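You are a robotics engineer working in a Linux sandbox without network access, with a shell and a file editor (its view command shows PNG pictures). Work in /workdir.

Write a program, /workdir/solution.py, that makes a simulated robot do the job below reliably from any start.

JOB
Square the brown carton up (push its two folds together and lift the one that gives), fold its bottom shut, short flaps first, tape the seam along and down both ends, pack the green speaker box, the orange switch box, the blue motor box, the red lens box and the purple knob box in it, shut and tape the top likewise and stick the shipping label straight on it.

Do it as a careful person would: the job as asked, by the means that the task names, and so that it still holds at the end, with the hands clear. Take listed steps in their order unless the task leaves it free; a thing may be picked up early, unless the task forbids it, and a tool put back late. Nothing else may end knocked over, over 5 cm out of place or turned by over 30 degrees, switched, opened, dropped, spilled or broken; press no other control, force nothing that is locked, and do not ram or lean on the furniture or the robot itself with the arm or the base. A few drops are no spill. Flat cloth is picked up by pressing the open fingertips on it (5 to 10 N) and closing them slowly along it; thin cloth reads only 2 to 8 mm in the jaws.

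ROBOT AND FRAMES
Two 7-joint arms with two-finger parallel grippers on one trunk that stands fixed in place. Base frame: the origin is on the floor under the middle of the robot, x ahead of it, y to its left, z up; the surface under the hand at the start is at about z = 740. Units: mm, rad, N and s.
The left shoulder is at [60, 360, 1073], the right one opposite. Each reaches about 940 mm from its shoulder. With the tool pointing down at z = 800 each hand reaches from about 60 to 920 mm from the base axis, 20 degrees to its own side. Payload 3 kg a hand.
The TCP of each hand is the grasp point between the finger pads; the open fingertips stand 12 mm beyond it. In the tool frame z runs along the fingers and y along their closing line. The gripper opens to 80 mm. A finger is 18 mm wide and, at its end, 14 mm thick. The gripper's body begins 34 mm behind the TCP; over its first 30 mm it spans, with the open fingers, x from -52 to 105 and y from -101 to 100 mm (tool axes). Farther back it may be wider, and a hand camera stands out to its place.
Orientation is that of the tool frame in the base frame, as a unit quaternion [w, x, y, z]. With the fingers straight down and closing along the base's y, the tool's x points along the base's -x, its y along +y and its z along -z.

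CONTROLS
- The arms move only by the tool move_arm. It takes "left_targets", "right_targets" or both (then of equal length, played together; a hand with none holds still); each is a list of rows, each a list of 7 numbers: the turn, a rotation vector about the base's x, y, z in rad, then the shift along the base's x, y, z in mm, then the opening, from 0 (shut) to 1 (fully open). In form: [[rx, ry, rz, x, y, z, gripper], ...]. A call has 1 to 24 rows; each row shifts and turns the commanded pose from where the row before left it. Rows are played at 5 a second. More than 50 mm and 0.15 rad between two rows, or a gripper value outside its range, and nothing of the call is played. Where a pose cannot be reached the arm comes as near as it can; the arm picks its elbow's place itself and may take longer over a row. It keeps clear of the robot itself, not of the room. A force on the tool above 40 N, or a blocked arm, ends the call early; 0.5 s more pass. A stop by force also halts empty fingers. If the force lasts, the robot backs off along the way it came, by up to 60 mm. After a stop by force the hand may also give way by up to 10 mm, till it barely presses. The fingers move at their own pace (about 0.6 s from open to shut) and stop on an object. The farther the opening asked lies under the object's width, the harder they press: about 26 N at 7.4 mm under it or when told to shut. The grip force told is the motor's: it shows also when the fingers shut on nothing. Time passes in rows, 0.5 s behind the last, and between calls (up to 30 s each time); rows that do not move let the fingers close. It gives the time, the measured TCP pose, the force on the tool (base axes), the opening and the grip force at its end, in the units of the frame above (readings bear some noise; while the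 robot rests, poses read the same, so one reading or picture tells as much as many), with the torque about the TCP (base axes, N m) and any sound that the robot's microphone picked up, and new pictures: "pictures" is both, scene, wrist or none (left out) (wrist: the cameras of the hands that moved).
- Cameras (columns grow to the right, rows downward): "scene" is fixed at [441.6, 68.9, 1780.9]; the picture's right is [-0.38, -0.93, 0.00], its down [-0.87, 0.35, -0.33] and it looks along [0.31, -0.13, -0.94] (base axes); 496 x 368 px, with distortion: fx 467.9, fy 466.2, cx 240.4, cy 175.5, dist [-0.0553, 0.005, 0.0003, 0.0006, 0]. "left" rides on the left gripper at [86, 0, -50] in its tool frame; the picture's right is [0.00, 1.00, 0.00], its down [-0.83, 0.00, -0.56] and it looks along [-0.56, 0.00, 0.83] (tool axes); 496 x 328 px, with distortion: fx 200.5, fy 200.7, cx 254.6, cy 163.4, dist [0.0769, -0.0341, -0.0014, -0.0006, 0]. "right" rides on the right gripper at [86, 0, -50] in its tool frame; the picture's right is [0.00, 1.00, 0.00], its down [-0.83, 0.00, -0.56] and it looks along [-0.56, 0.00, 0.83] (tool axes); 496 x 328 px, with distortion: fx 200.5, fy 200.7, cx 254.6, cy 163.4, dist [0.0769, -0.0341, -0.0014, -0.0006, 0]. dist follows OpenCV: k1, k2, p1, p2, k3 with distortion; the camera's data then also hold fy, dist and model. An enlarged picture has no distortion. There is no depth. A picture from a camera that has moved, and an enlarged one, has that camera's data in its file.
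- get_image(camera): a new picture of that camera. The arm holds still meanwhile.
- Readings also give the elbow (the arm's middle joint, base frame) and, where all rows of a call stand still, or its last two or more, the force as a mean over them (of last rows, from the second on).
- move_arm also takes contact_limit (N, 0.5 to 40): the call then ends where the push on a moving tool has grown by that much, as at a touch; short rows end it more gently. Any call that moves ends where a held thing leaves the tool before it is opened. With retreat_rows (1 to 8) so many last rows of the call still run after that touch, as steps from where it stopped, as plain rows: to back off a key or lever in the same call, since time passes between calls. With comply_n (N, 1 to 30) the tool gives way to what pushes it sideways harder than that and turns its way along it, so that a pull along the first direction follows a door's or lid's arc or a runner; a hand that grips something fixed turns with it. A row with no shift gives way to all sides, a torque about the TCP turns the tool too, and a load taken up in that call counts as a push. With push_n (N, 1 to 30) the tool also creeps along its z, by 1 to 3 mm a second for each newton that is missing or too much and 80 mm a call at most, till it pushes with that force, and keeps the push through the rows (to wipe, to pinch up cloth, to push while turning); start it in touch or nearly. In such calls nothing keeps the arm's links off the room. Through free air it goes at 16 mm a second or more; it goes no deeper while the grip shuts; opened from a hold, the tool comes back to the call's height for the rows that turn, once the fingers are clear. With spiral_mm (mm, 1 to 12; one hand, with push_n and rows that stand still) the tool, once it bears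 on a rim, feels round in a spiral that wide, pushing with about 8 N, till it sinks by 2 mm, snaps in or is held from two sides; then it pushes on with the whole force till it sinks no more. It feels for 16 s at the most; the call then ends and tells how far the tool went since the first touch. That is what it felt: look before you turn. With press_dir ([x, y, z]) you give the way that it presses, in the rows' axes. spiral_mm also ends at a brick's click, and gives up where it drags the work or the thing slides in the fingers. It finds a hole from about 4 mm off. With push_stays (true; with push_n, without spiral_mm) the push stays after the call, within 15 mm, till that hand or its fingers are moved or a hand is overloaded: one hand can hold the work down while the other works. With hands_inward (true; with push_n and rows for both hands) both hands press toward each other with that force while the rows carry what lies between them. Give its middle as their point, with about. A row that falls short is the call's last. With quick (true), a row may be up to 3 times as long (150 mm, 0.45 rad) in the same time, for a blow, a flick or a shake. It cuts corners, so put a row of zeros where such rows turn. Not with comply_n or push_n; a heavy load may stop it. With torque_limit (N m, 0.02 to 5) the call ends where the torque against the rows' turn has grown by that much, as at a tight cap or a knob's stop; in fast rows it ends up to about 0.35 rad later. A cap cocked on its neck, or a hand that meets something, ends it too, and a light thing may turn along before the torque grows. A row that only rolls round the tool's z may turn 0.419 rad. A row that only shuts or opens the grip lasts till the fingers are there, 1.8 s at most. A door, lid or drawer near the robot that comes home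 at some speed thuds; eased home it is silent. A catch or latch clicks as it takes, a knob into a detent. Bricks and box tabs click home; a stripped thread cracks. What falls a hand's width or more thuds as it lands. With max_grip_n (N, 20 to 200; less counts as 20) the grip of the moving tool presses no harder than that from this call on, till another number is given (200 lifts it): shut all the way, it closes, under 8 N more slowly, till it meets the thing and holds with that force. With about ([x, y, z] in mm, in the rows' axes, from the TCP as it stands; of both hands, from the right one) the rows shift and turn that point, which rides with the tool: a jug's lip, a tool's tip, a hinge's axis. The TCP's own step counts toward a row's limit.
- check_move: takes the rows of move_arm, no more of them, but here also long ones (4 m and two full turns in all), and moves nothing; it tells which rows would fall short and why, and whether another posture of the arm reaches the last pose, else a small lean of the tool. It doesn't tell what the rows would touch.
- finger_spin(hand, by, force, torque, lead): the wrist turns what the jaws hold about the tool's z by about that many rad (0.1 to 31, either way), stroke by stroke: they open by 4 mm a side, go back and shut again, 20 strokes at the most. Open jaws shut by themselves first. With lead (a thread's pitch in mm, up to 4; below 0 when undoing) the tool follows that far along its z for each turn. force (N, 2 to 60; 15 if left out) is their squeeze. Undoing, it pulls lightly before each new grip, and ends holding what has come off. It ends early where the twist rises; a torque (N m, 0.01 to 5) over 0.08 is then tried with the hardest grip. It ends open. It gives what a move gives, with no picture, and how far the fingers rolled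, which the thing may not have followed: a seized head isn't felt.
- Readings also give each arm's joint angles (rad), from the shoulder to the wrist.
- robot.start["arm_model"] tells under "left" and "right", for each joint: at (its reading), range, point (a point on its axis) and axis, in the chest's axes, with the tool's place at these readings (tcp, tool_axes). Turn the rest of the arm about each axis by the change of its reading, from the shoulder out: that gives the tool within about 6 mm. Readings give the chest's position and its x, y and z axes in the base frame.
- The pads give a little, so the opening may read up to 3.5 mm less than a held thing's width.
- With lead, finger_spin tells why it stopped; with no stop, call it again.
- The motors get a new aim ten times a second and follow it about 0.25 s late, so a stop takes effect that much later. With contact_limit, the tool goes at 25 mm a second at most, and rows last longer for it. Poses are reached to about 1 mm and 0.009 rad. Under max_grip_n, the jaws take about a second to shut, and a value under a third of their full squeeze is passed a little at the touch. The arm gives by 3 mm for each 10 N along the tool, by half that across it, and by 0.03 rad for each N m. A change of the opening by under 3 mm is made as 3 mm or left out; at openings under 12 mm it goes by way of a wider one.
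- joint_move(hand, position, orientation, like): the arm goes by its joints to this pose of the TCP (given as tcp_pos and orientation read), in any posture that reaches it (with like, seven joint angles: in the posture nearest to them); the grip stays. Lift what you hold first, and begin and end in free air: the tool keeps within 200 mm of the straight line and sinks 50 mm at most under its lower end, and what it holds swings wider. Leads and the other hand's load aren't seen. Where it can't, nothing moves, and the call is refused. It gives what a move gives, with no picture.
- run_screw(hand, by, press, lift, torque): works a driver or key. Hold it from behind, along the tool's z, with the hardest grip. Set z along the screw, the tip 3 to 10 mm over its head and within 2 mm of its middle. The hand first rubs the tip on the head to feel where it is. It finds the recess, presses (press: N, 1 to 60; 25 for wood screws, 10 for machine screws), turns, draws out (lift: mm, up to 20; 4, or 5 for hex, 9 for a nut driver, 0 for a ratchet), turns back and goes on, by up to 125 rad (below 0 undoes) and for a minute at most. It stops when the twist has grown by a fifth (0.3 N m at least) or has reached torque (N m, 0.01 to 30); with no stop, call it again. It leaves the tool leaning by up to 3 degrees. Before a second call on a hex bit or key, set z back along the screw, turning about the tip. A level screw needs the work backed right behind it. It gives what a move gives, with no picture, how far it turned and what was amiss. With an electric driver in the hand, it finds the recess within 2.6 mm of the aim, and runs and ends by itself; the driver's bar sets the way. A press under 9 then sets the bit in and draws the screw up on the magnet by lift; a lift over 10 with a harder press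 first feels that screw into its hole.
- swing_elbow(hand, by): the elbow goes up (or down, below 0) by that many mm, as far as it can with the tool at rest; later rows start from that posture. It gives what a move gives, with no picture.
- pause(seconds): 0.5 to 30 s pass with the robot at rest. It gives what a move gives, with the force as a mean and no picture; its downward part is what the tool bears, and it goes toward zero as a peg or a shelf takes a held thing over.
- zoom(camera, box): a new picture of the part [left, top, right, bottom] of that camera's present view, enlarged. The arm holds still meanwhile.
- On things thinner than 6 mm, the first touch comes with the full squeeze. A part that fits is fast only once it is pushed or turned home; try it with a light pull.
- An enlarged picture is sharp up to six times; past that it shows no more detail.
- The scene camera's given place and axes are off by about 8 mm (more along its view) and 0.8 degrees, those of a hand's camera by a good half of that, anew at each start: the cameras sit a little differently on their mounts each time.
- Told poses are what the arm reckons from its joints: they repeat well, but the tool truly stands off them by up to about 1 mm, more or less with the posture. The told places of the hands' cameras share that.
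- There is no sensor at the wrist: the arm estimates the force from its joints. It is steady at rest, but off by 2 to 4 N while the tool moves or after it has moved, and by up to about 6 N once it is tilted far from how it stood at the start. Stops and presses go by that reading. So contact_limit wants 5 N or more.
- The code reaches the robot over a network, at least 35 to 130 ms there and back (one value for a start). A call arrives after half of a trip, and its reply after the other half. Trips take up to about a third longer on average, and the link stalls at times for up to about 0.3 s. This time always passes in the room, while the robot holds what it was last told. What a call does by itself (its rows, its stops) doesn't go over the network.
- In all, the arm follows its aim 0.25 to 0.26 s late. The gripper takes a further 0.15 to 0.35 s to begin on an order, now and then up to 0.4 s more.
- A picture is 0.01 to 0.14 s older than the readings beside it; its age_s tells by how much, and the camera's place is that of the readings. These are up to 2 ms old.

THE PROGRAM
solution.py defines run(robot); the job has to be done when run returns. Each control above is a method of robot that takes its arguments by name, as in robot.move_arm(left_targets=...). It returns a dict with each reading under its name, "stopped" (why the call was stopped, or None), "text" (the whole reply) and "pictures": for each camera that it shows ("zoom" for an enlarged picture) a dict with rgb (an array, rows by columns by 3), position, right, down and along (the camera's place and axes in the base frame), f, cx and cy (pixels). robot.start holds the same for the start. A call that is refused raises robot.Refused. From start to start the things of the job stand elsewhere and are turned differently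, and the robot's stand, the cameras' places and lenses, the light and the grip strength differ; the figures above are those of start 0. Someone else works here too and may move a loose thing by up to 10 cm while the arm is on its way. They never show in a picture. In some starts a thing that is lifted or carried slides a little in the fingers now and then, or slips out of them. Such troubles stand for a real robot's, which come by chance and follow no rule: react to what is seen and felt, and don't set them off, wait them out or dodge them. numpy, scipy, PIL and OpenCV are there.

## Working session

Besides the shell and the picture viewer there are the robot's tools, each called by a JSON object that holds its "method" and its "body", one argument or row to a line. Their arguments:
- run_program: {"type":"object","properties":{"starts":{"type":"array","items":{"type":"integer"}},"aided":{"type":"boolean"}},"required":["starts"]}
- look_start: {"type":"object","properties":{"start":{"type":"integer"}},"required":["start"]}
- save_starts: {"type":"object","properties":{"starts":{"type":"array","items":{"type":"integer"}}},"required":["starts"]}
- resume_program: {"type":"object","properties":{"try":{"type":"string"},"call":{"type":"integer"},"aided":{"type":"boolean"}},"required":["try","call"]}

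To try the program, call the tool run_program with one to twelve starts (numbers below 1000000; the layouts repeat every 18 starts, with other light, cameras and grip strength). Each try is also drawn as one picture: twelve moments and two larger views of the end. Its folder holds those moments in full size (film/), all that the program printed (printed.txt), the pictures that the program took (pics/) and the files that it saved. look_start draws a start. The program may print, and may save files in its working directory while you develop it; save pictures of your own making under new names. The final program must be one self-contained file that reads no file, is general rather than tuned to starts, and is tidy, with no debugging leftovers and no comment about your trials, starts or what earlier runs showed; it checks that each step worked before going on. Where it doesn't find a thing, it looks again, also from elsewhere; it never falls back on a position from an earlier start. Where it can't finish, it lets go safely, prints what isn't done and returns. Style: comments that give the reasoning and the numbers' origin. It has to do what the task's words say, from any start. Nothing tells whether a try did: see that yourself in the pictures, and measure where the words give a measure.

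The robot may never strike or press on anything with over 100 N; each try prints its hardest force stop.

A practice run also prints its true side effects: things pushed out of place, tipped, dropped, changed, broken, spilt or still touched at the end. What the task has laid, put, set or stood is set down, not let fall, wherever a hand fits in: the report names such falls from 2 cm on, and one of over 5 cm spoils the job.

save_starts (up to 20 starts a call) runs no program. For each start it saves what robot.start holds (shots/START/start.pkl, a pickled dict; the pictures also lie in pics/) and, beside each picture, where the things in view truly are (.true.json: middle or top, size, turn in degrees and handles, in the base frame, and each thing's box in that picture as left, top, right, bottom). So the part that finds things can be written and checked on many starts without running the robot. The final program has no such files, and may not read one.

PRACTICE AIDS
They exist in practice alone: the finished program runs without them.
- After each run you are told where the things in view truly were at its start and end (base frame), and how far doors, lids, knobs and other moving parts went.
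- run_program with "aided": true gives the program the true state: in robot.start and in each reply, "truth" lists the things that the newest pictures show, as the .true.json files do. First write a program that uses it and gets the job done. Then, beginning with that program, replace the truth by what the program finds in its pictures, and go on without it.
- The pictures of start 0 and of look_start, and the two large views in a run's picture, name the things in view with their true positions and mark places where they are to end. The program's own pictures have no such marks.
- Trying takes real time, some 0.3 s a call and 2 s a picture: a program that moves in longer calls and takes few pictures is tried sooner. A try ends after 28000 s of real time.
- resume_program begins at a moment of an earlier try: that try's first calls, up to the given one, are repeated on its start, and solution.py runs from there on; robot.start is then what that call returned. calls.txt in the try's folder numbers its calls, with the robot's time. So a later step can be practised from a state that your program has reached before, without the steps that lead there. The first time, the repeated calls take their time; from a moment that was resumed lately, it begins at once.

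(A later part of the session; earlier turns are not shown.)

{"method": "run_program", "body": {
  "starts": [12,9,17],
  "aided": true
}}

```text
start 12: the program ran to its end; ended at 754 s after 400 calls; force stops 3, the hardest at 40 N; side effects: wj carton right bottom is still touched; picture: runs/065_start12/film.png
truly, at the start (base frame, mm): brown carton middle [700.0, 65.0, 742.0], turned -90.0 degrees; green speaker box middle [649.0, 310.0, 757.0], turned -117.0 degrees; brown carton inside top [655.0, 65.0, 818.0], turned -90.0 degrees; orange switch box middle [640.0, 418.0, 757.0], turned 77.0 degrees; blue motor box middle [837.0, 366.0, 757.0], turned 125.0 degrees; red lens box middle [758.0, 228.0, 757.0], turned -175.0 degrees; purple knob box middle [539.0, 319.0, 757.0], turned 87.0 degrees; shipping label middle [870.0, -245.0, 815.0], turned -90.0 degrees; brown carton back bottom flap middle [611.0, -85.0, 751.0], turned to 0.0 degrees (shut 90.0, open 0.0); brown carton back wall middle [700.0, -85.0, 751.0], turned to 178.0 degrees (shut 90.0, open 0.0); brown carton back top flap middle [789.0, -85.0, 751.0], turned to 0.0 degrees (shut 90.0, open 0.0); brown carton front bottom flap middle [611.0, 65.0, 742.0], turned to 0.0 degrees (shut 90.0, open 0.0); brown carton left bottom flap middle [615.0, 100.0, 748.0], turned to 0.0 degrees (shut 90.0, open 0.0); brown carton left wall middle [700.0, 100.0, 748.0], turned to 2.0 degrees (shut 90.0, open 0.0); brown carton front top flap middle [789.0, 65.0, 742.0], turned to 0.0 degrees (shut 90.0, open 0.0); brown carton left top flap middle [785.0, 100.0, 748.0], turned to 0.0 degrees (shut 90.0, open 0.0)
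truly, at the end (base frame, mm): brown carton middle [557.0, -11.0, 866.0], turned -65.0 degrees; green speaker box middle [649.0, 310.0, 757.0], turned -117.0 degrees; brown carton inside top [626.0, 21.0, 911.0], turned -65.0 degrees; orange switch box middle [640.0, 418.0, 757.0], turned 77.0 degrees; blue motor box middle [754.0, 416.0, 757.0], turned 25.0 degrees; red lens box middle [817.0, 347.0, 757.0], turned -156.0 degrees; purple knob box middle [539.0, 319.0, 757.0], turned 87.0 degrees; shipping label middle [870.0, -245.0, 815.0], turned -90.0 degrees; red tape gun middle [678.0, -286.0, 827.0], turned 123.0 degrees; brown carton right wall middle [677.0, -91.0, 866.0], turned to 81.5 degrees (shut 90.0, open 0.0); brown carton right bottom flap middle [677.0, -90.0, 951.0], turned to 0.7 degrees (shut 90.0, open 0.0); brown carton right top flap middle [677.0, -91.0, 782.0], turned to 0.0 degrees (shut 90.0, open 0.0); brown carton left bottom flap middle [584.0, 112.0, 951.0], turned to -0.0 degrees (shut 90.0, open 0.0); brown carton front bottom flap middle [558.0, -11.0, 955.0], turned to 1.3 degrees (shut 90.0, open 0.0); brown carton front top flap middle [557.0, -11.0, 778.0], turned to 0.1 degrees (shut 90.0, open 0.0); brown carton back wall middle [704.0, 33.0, 867.0], turned to 98.5 degrees (shut 90.0, open 0.0)
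truly, parts that move: brown carton back bottom flap turns from 90 (shut) to 0 (open) degrees: 0 at the start, -2.2 to 0.1 on the way, 0.1 at the end; brown carton back wall turns from 90 (shut) to 0 (open) degrees: 178 at the start, 45 to 178 on the way, 98.5 at the end; brown carton back top flap turns from 90 (shut) to 0 (open) degrees: 0 at the start, 0 to 0 on the way, -0 at the end; brown carton front bottom flap turns from 90 (shut) to 0 (open) degrees: 0 at the start, 0 to 1.3 on the way, 1.3 at the end; brown carton left bottom flap turns from 90 (shut) to 0 (open) degrees: 0 at the start, 0 to 0 on the way, -0 at the end; brown carton left wall turns from 90 (shut) to 0 (open) degrees: 2 at the start, 2 to 104.2 on the way, 87.8 at the end; brown carton front top flap turns from 90 (shut) to 0 (open) degrees: 0 at the start, 0 to 2.1 on the way, 0.1 at the end; brown carton left top flap turns from 90 (shut) to 0 (open) degrees: 0 at the start, 0 to 0 on the way, -0 at the end
DONE [] Bbf=0 Btf=0 fbf=0 ftf=0 lbf=0 ltf=0 lw=87 rbf=0 rtf=0 | [632.5   1.5 866. ] [562. -29.] yaw -65.0 [ 870. -245.  815.  -90.    0.]
DROP 2.7 [ 882. -415.  767.  150.   -2.    3.]
DROP 1.9 [ 668. -362.  908.  138.   48.   89.]
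Starting this step again: (stopped in row 7 (right hand): the arm was blocked; the commanded pose is now the measured one)
DROP 1.3 [ 764. -398.  766.  124.   -1.    2.]
DROP 2.4 [ 705. -327.  906.  123.   49.   88.]
TROUBLE 400 Trouble('(stopped in row 6 (right hand): the arm was blocked (hand on something outside); the commanded pose is now the measured one)') [

start 9: the program ran to its end; ended at 497 s after 272 calls; force stops 0; side effects: none; picture: runs/065_start9/film.png
truly, at the start (base frame, mm): brown carton middle [682.0, -68.0, 742.0], turned -77.0 degrees; green speaker box middle [624.0, 160.0, 757.0], turned 40.0 degrees; brown carton inside top [639.0, -77.0, 818.0], turned -77.0 degrees; orange switch box middle [859.0, 228.0, 757.0], turned 3.0 degrees; blue motor box middle [717.0, 139.0, 757.0], turned -88.0 degrees; red lens box middle [755.0, 339.0, 757.0], turned -88.0 degrees; purple knob box middle [834.0, 114.0, 757.0], turned 76.0 degrees; shipping label middle [947.0, -366.0, 815.0], turned -105.0 degrees; brown carton back bottom flap middle [628.0, -233.0, 751.0], turned to 0.0 degrees (shut 90.0, open 0.0); brown carton back wall middle [715.0, -214.0, 751.0], turned to 178.0 degrees (shut 90.0, open 0.0); brown carton front bottom flap middle [596.0, -87.0, 742.0], turned to 0.0 degrees (shut 90.0, open 0.0); brown carton left bottom flap middle [592.0, -52.0, 748.0], turned to 0.0 degrees (shut 90.0, open 0.0); brown carton left wall middle [675.0, -33.0, 748.0], turned to 2.0 degrees (shut 90.0, open 0.0); brown carton back top flap middle [802.0, -194.0, 751.0], turned to 0.0 degrees (shut 90.0, open 0.0); brown carton front top flap middle [769.0, -48.0, 742.0], turned to 0.0 degrees (shut 90.0, open 0.0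); brown carton left top flap middle [757.0, -15.0, 748.0], turned to 0.0 degrees (shut 90.0, open 0.0)
truly, at the end (base frame, mm): brown carton middle [583.0, -11.0, 866.0], turned -64.0 degrees; green speaker box middle [626.0, 378.0, 757.0], turned 25.0 degrees; brown carton inside top [652.0, 22.0, 911.0], turned -64.0 degrees; orange switch box middle [858.0, 231.0, 757.0], turned -1.0 degrees; blue motor box middle [815.0, 348.0, 757.0], turned -155.0 degrees; red lens box middle [726.0, 378.0, 757.0], turned -155.0 degrees; purple knob box middle [696.0, 289.0, 757.0], turned 25.0 degrees; shipping label middle [947.0, -366.0, 815.0], turned -105.0 degrees; brown carton left bottom flap middle [609.0, 112.0, 951.0], turned to 0.0 degrees (shut 90.0, open 0.0); brown carton front bottom flap middle [584.0, -11.0, 955.0], turned to 1.5 degrees (shut 90.0, open 0.0); brown carton left wall middle [609.0, 112.0, 866.0], turned to 80.8 degrees (shut 90.0, open 0.0); brown carton right bottom flap middle [705.0, -89.0, 951.0], turned to 1.2 degrees (shut 90.0, open 0.0); brown carton back bottom flap middle [730.0, 33.0, 955.0], turned to 0.2 degrees (shut 90.0, open 0.0); brown carton right wall middle [705.0, -90.0, 866.0], turned to 80.8 degrees (shut 90.0, open 0.0); brown carton back wall middle [730.0, 33.0, 866.0], turned to 99.2 degrees (shut 90.0, open 0.0); brown carton left top flap middle [609.0, 112.0, 782.0], turned to 0.0 degrees (shut 90.0, open 0.0)
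truly, parts that move: brown carton back bottom flap turns from 90 (shut) to 0 (open) degrees: 0 at the start, -2.3 to 0.6 on the way, 0.2 at the end; brown carton back wall turns from 90 (shut) to 0 (open) degrees: 178 at the start, 45 to 178 on the way, 99.2 at the end; brown carton front bottom flap turns from 90 (shut) to 0 (open) degrees: 0 at the start, 0 to 1.5 on the way, 1.5 at the end; brown carton left bottom flap turns from 90 (shut) to 0 (open) degrees: 0 at the start, 0 to 0 on the way, 0 at the end; brown carton left wall turns from 90 (shut) to 0 (open) degrees: 2 at the start, 2 to 135 on the way, 80.8 at the end; brown carton back top flap turns from 90 (shut) to 0 (open) degrees: 0 at the start, -0.2 to 0.4 on the way, 0.4 at the end; brown carton front top flap turns from 90 (shut) to 0 (open) degrees: 0 at the start, 0 to 2.2 on the way, 0.7 at the end; brown carton left top flap turns from 90 (shut) to 0 (open) degrees: 0 at the start, 0 to 0 on the way, 0 at the end
Starting this step again: (stopped in row 2 (left hand): the held thing left the tool; the commanded pose is now the measured one)
Starting this step again: (stopped in row 3 (left hand): the force on the tool changed by as much as was asked; the commanded pose now lies on the ro
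DONE [] Bbf=0 Btf=0 fbf=0 ftf=0 lbf=0 ltf=0 lw=88 rbf=0 rtf=0 | [658.5   0.5 866. ] [588. -30.] yaw -65.0 [ 947. -366.  815. -105.    0.]
DROP 2.4 [ 726. -331.  910.  120.   49.   90.]
TROUBLE 272 Trouble('the tape gun is not to be seen') [('put_gun_back', 1618), ('must', 1368), ('until', 1363)]

start 17: the program ran to its end; ended at 435 s after 231 calls; force stops 2, the hardest at 41 N; side effects: wj carton right bottom is still touched; picture: runs/065_start17/film.png
truly, at the start (base frame, mm): brown carton middle [693.0, -176.0, 742.0], turned -98.0 degrees; green speaker box middle [555.0, 66.0, 757.0], turned 34.0 degrees; brown carton inside top [649.0, -170.0, 818.0], turned -98.0 degrees; orange switch box middle [586.0, 236.0, 757.0], turned 157.0 degrees; blue motor box middle [646.0, 73.0, 757.0], turned -95.0 degrees; red lens box middle [684.0, 242.0, 757.0], turned 67.0 degrees; purple knob box middle [809.0, 165.0, 757.0], turned -140.0 degrees; shipping label middle [930.0, -463.0, 815.0], turned -115.0 degrees; brown carton back bottom flap middle [585.0, -312.0, 751.0], turned to 0.0 degrees (shut 90.0, open 0.0); brown carton front bottom flap middle [605.0, -164.0, 742.0], turned to 0.0 degrees (shut 90.0, open 0.0); brown carton left bottom flap middle [614.0, -130.0, 748.0], turned to 0.0 degrees (shut 90.0, open 0.0); brown carton right bottom flap middle [584.0, -348.0, 744.0], turned to -0.0 degrees (shut 90.0, open 0.0); brown carton back wall middle [673.0, -324.0, 751.0], turned to 178.0 degrees (shut 90.0, open 0.0); brown carton left wall middle [698.0, -141.0, 748.0], turned to 2.0 degrees (shut 90.0, open 0.0); brown carton right wall middle [668.0, -359.0, 744.0], turned to 2.0 degrees (shut 90.0, open 0.0);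 brown carton left top flap middle [782.0, -153.0, 748.0], turned to 0.0 degrees (shut 90.0, open 0.0)
truly, at the end (base frame, mm): brown carton middle [594.0, -35.0, 873.0], turned -64.0 degrees; green speaker box middle [694.0, 287.0, 757.0], turned 26.0 degrees; brown carton inside top [665.0, -5.0, 918.0], turned -64.0 degrees; orange switch box middle [804.0, 248.0, 757.0], turned -155.0 degrees; blue motor box middle [625.0, 377.0, 757.0], turned -156.0 degrees; red lens box middle [815.0, 348.0, 757.0], turned 26.0 degrees; shipping label middle [930.0, -463.0, 815.0], turned -115.0 degrees; brown carton right bottom flap middle [712.0, -104.0, 950.0], turned to 12.5 degrees (shut 90.0, open 0.0); brown carton right wall middle [713.0, -106.0, 866.0], turned to 87.3 degrees (shut 90.0, open 0.0); brown carton front bottom flap middle [597.0, -41.0, 962.0], turned to 0.5 degrees (shut 90.0, open 0.0); red tape gun middle [726.0, -253.0, 827.0], turned 118.0 degrees; brown carton right top flap middle [711.0, -101.0, 781.0], turned to 0.0 degrees (shut 90.0, open 0.0); brown carton back bottom flap middle [738.0, 19.0, 962.0], turned to 0.2 degrees (shut 90.0, open 0.0); brown carton back wall middle [736.0, 25.0, 873.0], turned to 92.7 degrees (shut 90.0, open 0.0); brown carton left bottom flap middle [619.0, 90.0, 966.0], turned to 0.0 degrees (shut 90.0, open 0.0); brown carton front top flap middle [592.0, -30.0, 785.0], turned to -0.4 degrees (shut 90.0, open 0.0)
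truly, parts that move: brown carton back bottom flap turns from 90 (shut) to 0 (open) degrees: 0 at the start, -2.3 to 0.6 on the way, 0.2 at the end; brown carton front bottom flap turns from 90 (shut) to 0 (open) degrees: 0 at the start, 0 to 0.5 on the way, 0.5 at the end; brown carton left bottom flap turns from 90 (shut) to 0 (open) degrees: 0 at the start, 0 to 0 on the way, 0 at the end; brown carton right bottom flap turns from 90 (shut) to 0 (open) degrees: -0 at the start, -0 to 14.8 on the way, 12.5 at the end; brown carton back wall turns from 90 (shut) to 0 (open) degrees: 178 at the start, 45 to 178 on the way, 92.7 at the end; brown carton left wall turns from 90 (shut) to 0 (open) degrees: 2 at the start, 2 to 104.6 on the way, 87.5 at the end; brown carton right wall turns from 90 (shut) to 0 (open) degrees: 2 at the start, 2 to 135 on the way, 87.3 at the end; brown carton left top flap turns from 90 (shut) to 0 (open) degrees: 0 at the start, 0 to 0 on the way, -0 at the end
Starting this step again: (stopped in row 2 (left hand): the force on the tool passed its limit at 40 N (the readings are from after the stop); the c
DONE [] Bbf=0 Btf=0 fbf=0 ftf=0 lbf=0 ltf=0 lw=87 rbf=0 rtf=0 | [658.5   1.  866. ] [588. -29.] yaw -65.0 [ 930. -463.  815. -115.    0.]
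DROP 2.7 [ 749. -298.  911.  118.   49.   90.]
TROUBLE 231 Trouble('(stopped in row 4 (right hand): the force on the tool passed its limit at 41 N (the readings are from after the stop); the comma
```

```bash
cd /workdir; for s in 12 9 17; do echo "#### $s"; sed -n '/^DONE/,$p' runs/065_start$s/log.txt | sed -E 's/ L \[[^]]*\] R / R /' | grep -v "fallen [12] " | grep -v "left \[" | cut -c1-190 | tail -n +2 | grep -v "gun gripped R.*\[" | grep -v "^[0-9]* gun R"; done; grep -B1 -A3 "passed its limit" runs/065_start17/log.txt | head -8 | cut -c1-200
```

```text
#### 12
   ! 142 stopped in row 4 (right hand): the held thing left the tool; the commanded pose is now the measured one []
      right [ 671.7 -299.6 1060.5] F [ 2.9 -0.3  0.7] T [ 0.   0.3 -0.1] q 1.25 0.83 -1.51 1.77 0.85 1.4 -0.43
149 fallen R [ 0.9  1.7 -0.6] heard: thud 1 [1288.3 -523.8  414.2  184.8  118.    51.2] 0.90 [ 882.  -416.   769.   149.4   -0.     0. ]
   ! 150  ['row 7 (row 7: the arm is stretched; short by 7.0 mm and 0.0 rad)']
      right [ 808.  -449.5 1115.5] F [1.1 1.2 0.6] T [-0.  -0.1  0. ] q -0.1 0.94 -0.04 0.49 0.04 1.75 -0.3
151 fallen R [1.1 1.2 0.6]  2 [ 882.7 -414.7  765.4  150.3   -2.3    3.9] 0.87 [ 882.  -416.   769.   149.4   -0.     0. ]
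153 fallen R [1.9 1.6 0. ]  3 [ 882.4 -415.2  766.9  150.1   -1.9    3.2] 0.83 [ 882.  -416.   769.   149.4   -0.     0. ]
DROP 2.7 [ 882. -415.  767.  150.   -2.    3.]
157 fallen R [ 3.5  2.1 -1.1]  1 [1290.5 -507.9  362.9  342.    34.1   67. ] 0.89 [ 882.  -416.   769.   149.4   -0.     0. ]
   ! 158  ['row 7 (row 7: the arm is stretched; short by 3.0 mm and 0.0 rad)']
      right [ 806.8 -449.4 1117.9] F [ 1.  -0.8 -1.8] T [-0.   0.1  0.1] q -0.1 0.96 -0.05 0.46 0.03 1.77 -0.29
159 fallen R [ 1.  -0.8 -1.8]  2 [ 882.5 -415.5  766.   150.1   -1.7    4. ] 0.87 [ 882.  -416.   769.   149.4   -0.     0. ]
161 fallen R [1.1 1.3 0.2]  3 [ 882.3 -415.5  765.7  150.    -1.9    2.8] 0.82 [ 882.  -416.   769.   149.4   -0.     0. ]
171 slid R [-0.3  0.9 -1.7] 
176 fallen R [ 1.5  0.4 -1. ]  1 [ 646.4 -575.5  303.2   44.4  -60.7  128.3] 0.89 [ 584.  -441.   769.    11.2   -0.     0. ]
   ! 177 stopped in row 8 (right hand): the force on the tool passed its limit at 40 N (the readings are from after the []
      right [ 557.7 -553.4 1080.1] F [0.4 1.4 0. ] T [-0. -0. -0.] q -0.06 -0.04 -0.3 2.09 -0.03 1.1 -0.81
178 fallen R [0.4 1.4 0. ]  2 [ 584.9 -440.6  768.1   11.    -0.4    0.3] 0.85 [ 584.  -441.   769.    11.2   -0.     0. ]
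180 fallen R [1.9 2.5 1.4]  3 [ 584.6 -440.5  767.2   11.1   -0.6    0.4] 0.84 [ 584.  -441.   769.    11.2   -0.     0. ]
205 fallen R [ 2.4  1.3 -0.8]  1 [ 688.7 -367.5  886.4  140.7   42.2   85.6] 0.84 [ 669.  -362.   908.   137.5   48.6   90. ]
207 fallen R [ 2.3  1.6 -0.4]  2 [ 669.3 -363.   908.7  138.3   47.9   87.4] 0.77 [ 669.  -362.   908.   137.5   48.6   90. ]
209 fallen R [ 2.1  0.5 -1.1]  3 [ 668.3 -362.2  907.7  138.3   48.3   89. ] 0.81 [ 669.  -362.   908.   137.5   48.6   90. ]
DROP 1.9 [ 668. -362.  908.  138.   48.   89.]
226 fallen R [1.3 0.4 0.8]  1 [ 466.2 -473.2  477.1   24.7   55.   -75.5] 0.85 [ 486.  -396.   758.    36.9   -4.9 -176.5]
228 fallen R [0.8 1.4 1.3]  2 [ 484.7 -395.7  757.6   35.6   -4.7  181.4] 0.47 [ 486.  -396.   758.    36.9   -4.9 -176.5]
230 fallen R [0.8 0.6 0.4]  3 [ 485.7 -394.6  756.    35.6   -4.8  180.2] 0.50 [ 486.  -396.   758.    36.9   -4.9 -176.5]
239 slid free R [2.4 0.9 0.1] 
244 fallen R [ 0.5  2.3 -1.3]  1 [ 827.  -502.3  490.8  354.1   61.7   13.9] 0.84 [ 686.  -423.   761.   101.5   -3.9  179. ]
   ! 245 stopped in row 9 (right hand): the force on the tool passed its limit at 40 N (the readings are from after the []
      right [ 724.7 -556.5 1065.7] F [ 1.2  2.6 -2.3] T [-0.2  0.   0.1] q -0.22 0.48 -0.09 1.42 0.04 1.27 -0.88
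246 fallen R [ 1.2  2.6 -2.3]  2 [ 687.8 -422.   755.8  100.9   -4.9  178.1] 0.60 [ 686.  -423.   761.   101.5   -3.9  179. ]
248 fallen R [ 0.5  0.5 -1.5]  3 [ 687.1 -423.1  758.   101.2   -4.6  179. ] 0.54 [ 686.  -423.   761.   101.5   -3.9  179. ]
258 hangs R [ 1.4 -0.2 -4.2]  (array([-17., -28., -89.]), 107, 21.8)
260 leans R [ 0.8  2.1 -4.6]  (array([-17.,  35., -87.]), 68, 21.8)
   ! 261 stopped in row 7 (right hand): the arm was blocked; the commanded pose is now the measured one []
      right [ 631.4 -416.  1005.5] F [ 2.1  0.5 -3.4] T [-0.1 -0.2  0.2] q -0.27 0.33 -0.08 1.89 0.86 1.41 0.85
Starting this step again: a move was cut short (stopped in row 7 (right hand): the arm was blocked; the commanded pose is now the measured one)
   ! 262 stopped in row 2 (right hand): the force on the tool changed by as much as was asked; the commanded pose now l []
      right [ 632.2 -415.8 1005.8] F [ 1.5 -1.8 -2.8] T [ 0.  -0.4 -0.1] q -0.27 0.33 -0.08 1.89 0.86 1.41 0.84
272 fallen R [2.2 1.1 0. ]  1 [ 701.4 -643.2  647.6  172.1 -244.3 -357.1] 0.90 [ 648.  -558.   772.    96.8  -20.6   90. ]
   ! 273 stopped in row 7 (right hand): the force on the tool passed its limit at 40 N (the readings are from after the []
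      right [ 583.7 -549.8 1102.3] F [-0.7  2.6  0.6] T [-0.1 -0.2  0. ] q -0.13 0.03 -0.22 1.94 -0.01 1.21 -0.65
274 fallen R [-0.7  2.6  0.6]  2 [ 648.8 -559.2  767.    97.5  -22.    89.5] 0.74 [ 648.  -558.   772.    96.8  -20.6   90. ]
276 fallen R [ 0.4  2.3 -0.5]  3 [ 648.8 -558.8  767.1   97.4  -21.6   89.2] 0.73 [ 648.  -558.   772.    96.8  -20.6   90. ]
287 toppled R [-0.6  0.3  0. ] 
292 fallen R [1.5 1.9 1.2]  1 [ 533.7 -461.5  763.1    8.2   -2.9    0.4] 0.89 [ 534.  -460.   769.     7.6   -0.     0. ]
294 fallen R [0.5 1.1 0.4]  2 [ 533.7 -459.9  766.8    7.3   -1.     1.1] 0.81 [ 534.  -460.   769.     7.6   -0.     0. ]
296 fallen R [ 0.6  0.  -0.9]  3 [ 533.8 -459.8  766.5    7.4   -0.7    0.2] 0.82 [ 534.  -460.   769.     7.6   -0.     0. ]
304 slid R [-0.4  0.1 -0.6] 
309 fallen R [ 1.5  0.9 -0.2]  1 [ 584.6 -441.1  762.4   11.6   -2.3    1.3] 0.87 [ 583.  -439.   769.    10.7   -0.     0. ]
311 fallen R [ 3.2  0.7 -1.5]  2 [ 584.5 -439.2  768.    11.    -0.3    0.1] 0.82 [ 583.  -439.   769.    10.7   -0.     0. ]
313 fallen R [ 0.9  1.1 -0.5]  3 [ 584.1 -439.2  767.1   11.1   -0.6    0.6] 0.84 [ 583.  -439.   769.    10.7   -0.     0. ]
337 fallen R [ 2.9  0.6 -0.7]  1 [ 902.9 -397.8  539.4  140.6  146.4  239.3] 0.88 [ 764.  -399.   769.   123.5    0.    -0. ]
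   ! 338  ['row 9 (row 9: the arm is stretched; short by 33.0 mm and 0.07 rad)']
      right [ 825.1 -520.9 1056.7] F [ 1.1  1.5 -3. ] T [-0.1  0.2  0.1] q -0.2 1.03 -0.03 0.49 0.03 1.61 -0.84
339 fallen R [ 1.1  1.5 -3. ]  2 [ 765.5 -396.6  762.6  124.6   -2.9    2.2] 0.85 [ 764.  -399.   769.   123.5    0.    -0. ]
341 fallen R [ 0.7 -0.5 -2.4]  3 [ 764.4 -397.8  766.3  124.2   -1.4    1.7] 0.82 [ 764.  -399.   769.   123.5    0.    -0. ]
DROP 1.3 [ 764. -398.  766.  124.   -1.    2.]
345 fallen R [-1.2 -0.4  0.7]  1 [ 763.7 -397.5  765.7  124.3   -2.3    7.7] 0.87 [ 764.  -399.   769.   123.5    0.    -0. ]
347 fallen R [ 0.4  1.2 -1.2]  2 [ 764.4 -398.3  766.3  124.1   -1.1    2.9] 0.88 [ 764.  -399.   769.   123.5    0.    -0. ]
349 fallen R [ 0.8  0.1 -0.8]  3 [ 764.2 -398.5  766.5  124.    -1.     0.2] 0.84 [ 764.  -399.   769.   123.5    0.    -0. ]
358 slid R [ 0.6  0.1 -1. ] 
363 fallen R [ 1.3  0.7 -1.1]  1 [ 586.5 -442.2  758.6   12.2   -4.2    1.3] 0.88 [ 585.  -440.   769.    11.4   -0.     0. ]
365 fallen R [ 0.8  0.3 -0.6]  2 [ 585.4 -439.6  767.2   10.9   -0.6    0.6] 0.83 [ 585.  -440.   769.    11.4   -0.     0. ]
367 fallen R [ 0.4  1.4 -1.1]  3 [ 585.  -439.5  766.6   11.    -0.7    0.7] 0.84 [ 585.  -440.   769.    11.4   -0.     0. ]
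392 fallen R [0.1 0.3 1.2]  1 [ 722.9 -329.1  888.3  126.9   44.4   84.6] 0.82 [ 704.  -328.   908.   121.9   48.3   90.1]
394 fallen R [ 1.7  1.3 -0.7]  2 [ 707.5 -327.9  906.3  124.3   47.9   87.7] 0.77 [ 704.  -328.   908.   121.9   48.3   90.1]
396 fallen R [0.2 0.9 0.9]  3 [ 704.7 -327.4  906.3  122.5   48.6   88.3] 0.79 [ 704.  -328.   908.   121.9   48.3   90.1]
DROP 2.4 [ 705. -327.  906.  123.   49.   88.]
   ! 400 stopped in row 6 (right hand): the arm was blocked (hand on something outside); the commanded pose is now the  []
      right [ 646.3 -223.   877.1] F [-0.6  1.1 -0.4] T [-0.1  0.1  0.1] q 0.27 0.43 0.06 2.05 -0.92 0.76 -1.05
TROUBLE 400 Trouble('a move was cut short (stopped in row 6 (right hand): the arm was blocked (hand on something outside); the commanded pose is now the measured one)') [('topple_wrong', 183
#### 9
225 fallen R [ 2.8  1.  -0.4]  1 [ 783.9 -340.   850.7  136.4   25.9   90.3] 0.77 [ 727.  -332.   908.   120.3   48.2   90. ]
227 fallen R [ 2.2  1.  -0.1]  2 [ 725.2 -332.2  911.7  120.2   49.2   90.4] 0.71 [ 727.  -332.   908.   120.3   48.2   90. ]
229 fallen R [1.3 0.  0.6]  3 [ 725.8 -330.9  909.5  119.8   49.3   90.4] 0.75 [ 727.  -332.   908.   120.3   48.2   90. ]
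DROP 2.4 [ 726. -331.  910.  120.   49.   90.]
246 fallen R [ 2.6  1.5 -0.4]  1 [ 635.8 -446.9  196.5 -117.6   70.4   62.1] 0.97 [ 516.  -396.   758.    35.5   -4.9 -176.5]
248 fallen R [1.6 0.9 1.4]  2 [ 515.8 -398.1  759.3   35.6   -5.6  179.6] 0.50 [ 516.  -396.   758.    35.5   -4.9 -176.5]
250 fallen R [1.8 0.6 0.9]  3 [ 516.4 -397.   756.6   35.3   -5.2  179.9] 0.51 [ 516.  -396.   758.    35.5   -4.9 -176.5]
259 slid free R [ 1.3  0.8 -0.4] 
264 fallen R [2.3 0.4 0.6]  1 [ 904.9 -457.   359.4  -46.9   51.2 -311.7] 0.95 [ 709.  -419.   761.   100.3   -3.9  179. ]
   ! 265  ['row 9 (row 9: the arm is stretched; short by 30.0 mm and 0.07 rad)']
      right [ 813.  -571.1 1055.4] F [1.9 1.5 0.9] T [-0.1  0.1  0. ] q -0.28 1.09 0.04 0.38 -0.03 1.66 -0.9
266 fallen R [1.9 1.5 0.9]  2 [ 709.6 -418.3  755.7   99.5   -2.4  190.5] 0.49 [ 709.  -419.   761.   100.3   -3.9  179. ]
268 fallen R [2.7 1.8 0.8]  3 [ 709.5 -419.3  759.    99.3   -1.8  188.1] 0.42 [ 709.  -419.   761.   100.3   -3.9  179. ]
270 fallen R [1.8 0.1 0.8]  4 [ 710.1 -420.7  761.3   99.4   -5.5  174.4] 0.40 [ 709.  -419.   761.   100.3   -3.9  179. ]
272 fallen R [2.4 1.7 0.4]  5 [ 709.5 -419.7  761.2   99.4   -3.4  181.2] 0.41 [ 709.  -419.   761.   100.3   -3.9  179. ]
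TROUBLE 272 Trouble('the tape gun is not to be seen') [('put_gun_back', 1618), ('must', 1368), ('until', 1363)]
#### 17
223 fallen R [-0.9 -0.2  0.5]  1 [ 767.1 -298.   893.3  123.4   44.8   85.2] 0.77 [ 749.  -296.   908.   118.1   48.7   90. ]
225 fallen R [0.3 0.  0.8]  2 [ 738.1 -301.5  913.9  123.6   67.3  209.9] 0.30 [ 749.  -296.   908.   118.1   48.7   90. ]
227 fallen R [-0.8  0.8 -0.1]  3 [ 748.8 -298.3  910.7  118.1   48.9   89.9] 0.70 [ 749.  -296.   908.   118.1   48.7   90. ]
DROP 2.7 [ 749. -298.  911.  118.   49.   90.]
   ! 231 stopped in row 4 (right hand): the force on the tool passed its limit at 41 N (the readings are from after the []
      right [ 687.3 -170.   954.4] F [-0.8 -0.4  4.7] T [0.3 0.3 0. ] q 0.15 0.44 0.22 1.81 -0.42 0.91 -1.45
TROUBLE 231 Trouble('a move was cut short (stopped in row 4 (right hand): the force on the tool passed its limit at 41 N (the readings are from after the stop); the command [('topple_wrong',
23 blue L [ 2.5  1.1 -0.7] R [-0.6 -0.2 -0.6]  [647.8  72.4  85.7] [646.  73. 757. -95.   0.] [20.  0.  0.]
   ! 27 stopped in row 2 (left hand): the force on the tool passed its limit at 40 N (the readings are from after the  []
      left [654.7  72.4 789.4] F [-1.2  1.6  2.1] T [-0.3  0.   0.1] q -0.01 0.81 0.35 1.8 -1.97 0.1 -1.49
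      right [ 669.7 -299.9 1059.9] F [-0.9 -0.3 -1. ] T [-0.   0.1  0. ] q 0.01 0.2 0.09 1.83 -0.02 1.1 0.11
Starting this step again: a move was cut short (stopped in row 2 (left hand): the force on the tool passed its limit at 40 N (the readings are from after the stop); the commanded pose is now the measu
37 search L [1.6 2.8 1.2] R [-0.3 -0.6 -0.9]  blue box (array([650.4,  72. ,  86.1]), 1.0)
37 blue L [1.6 2.8 1.2] R [-0.3 -0.6 -0.9]  [650.4  72.   86.1] [649.  73. 757. -95.   0.] [20.  0.  0.]
46 search L [2.3 0.4 2. ] R [-0.6 -0.9 -1.2]  blue box (array([666.9,  71.2,  85.8]), 1.0)
```

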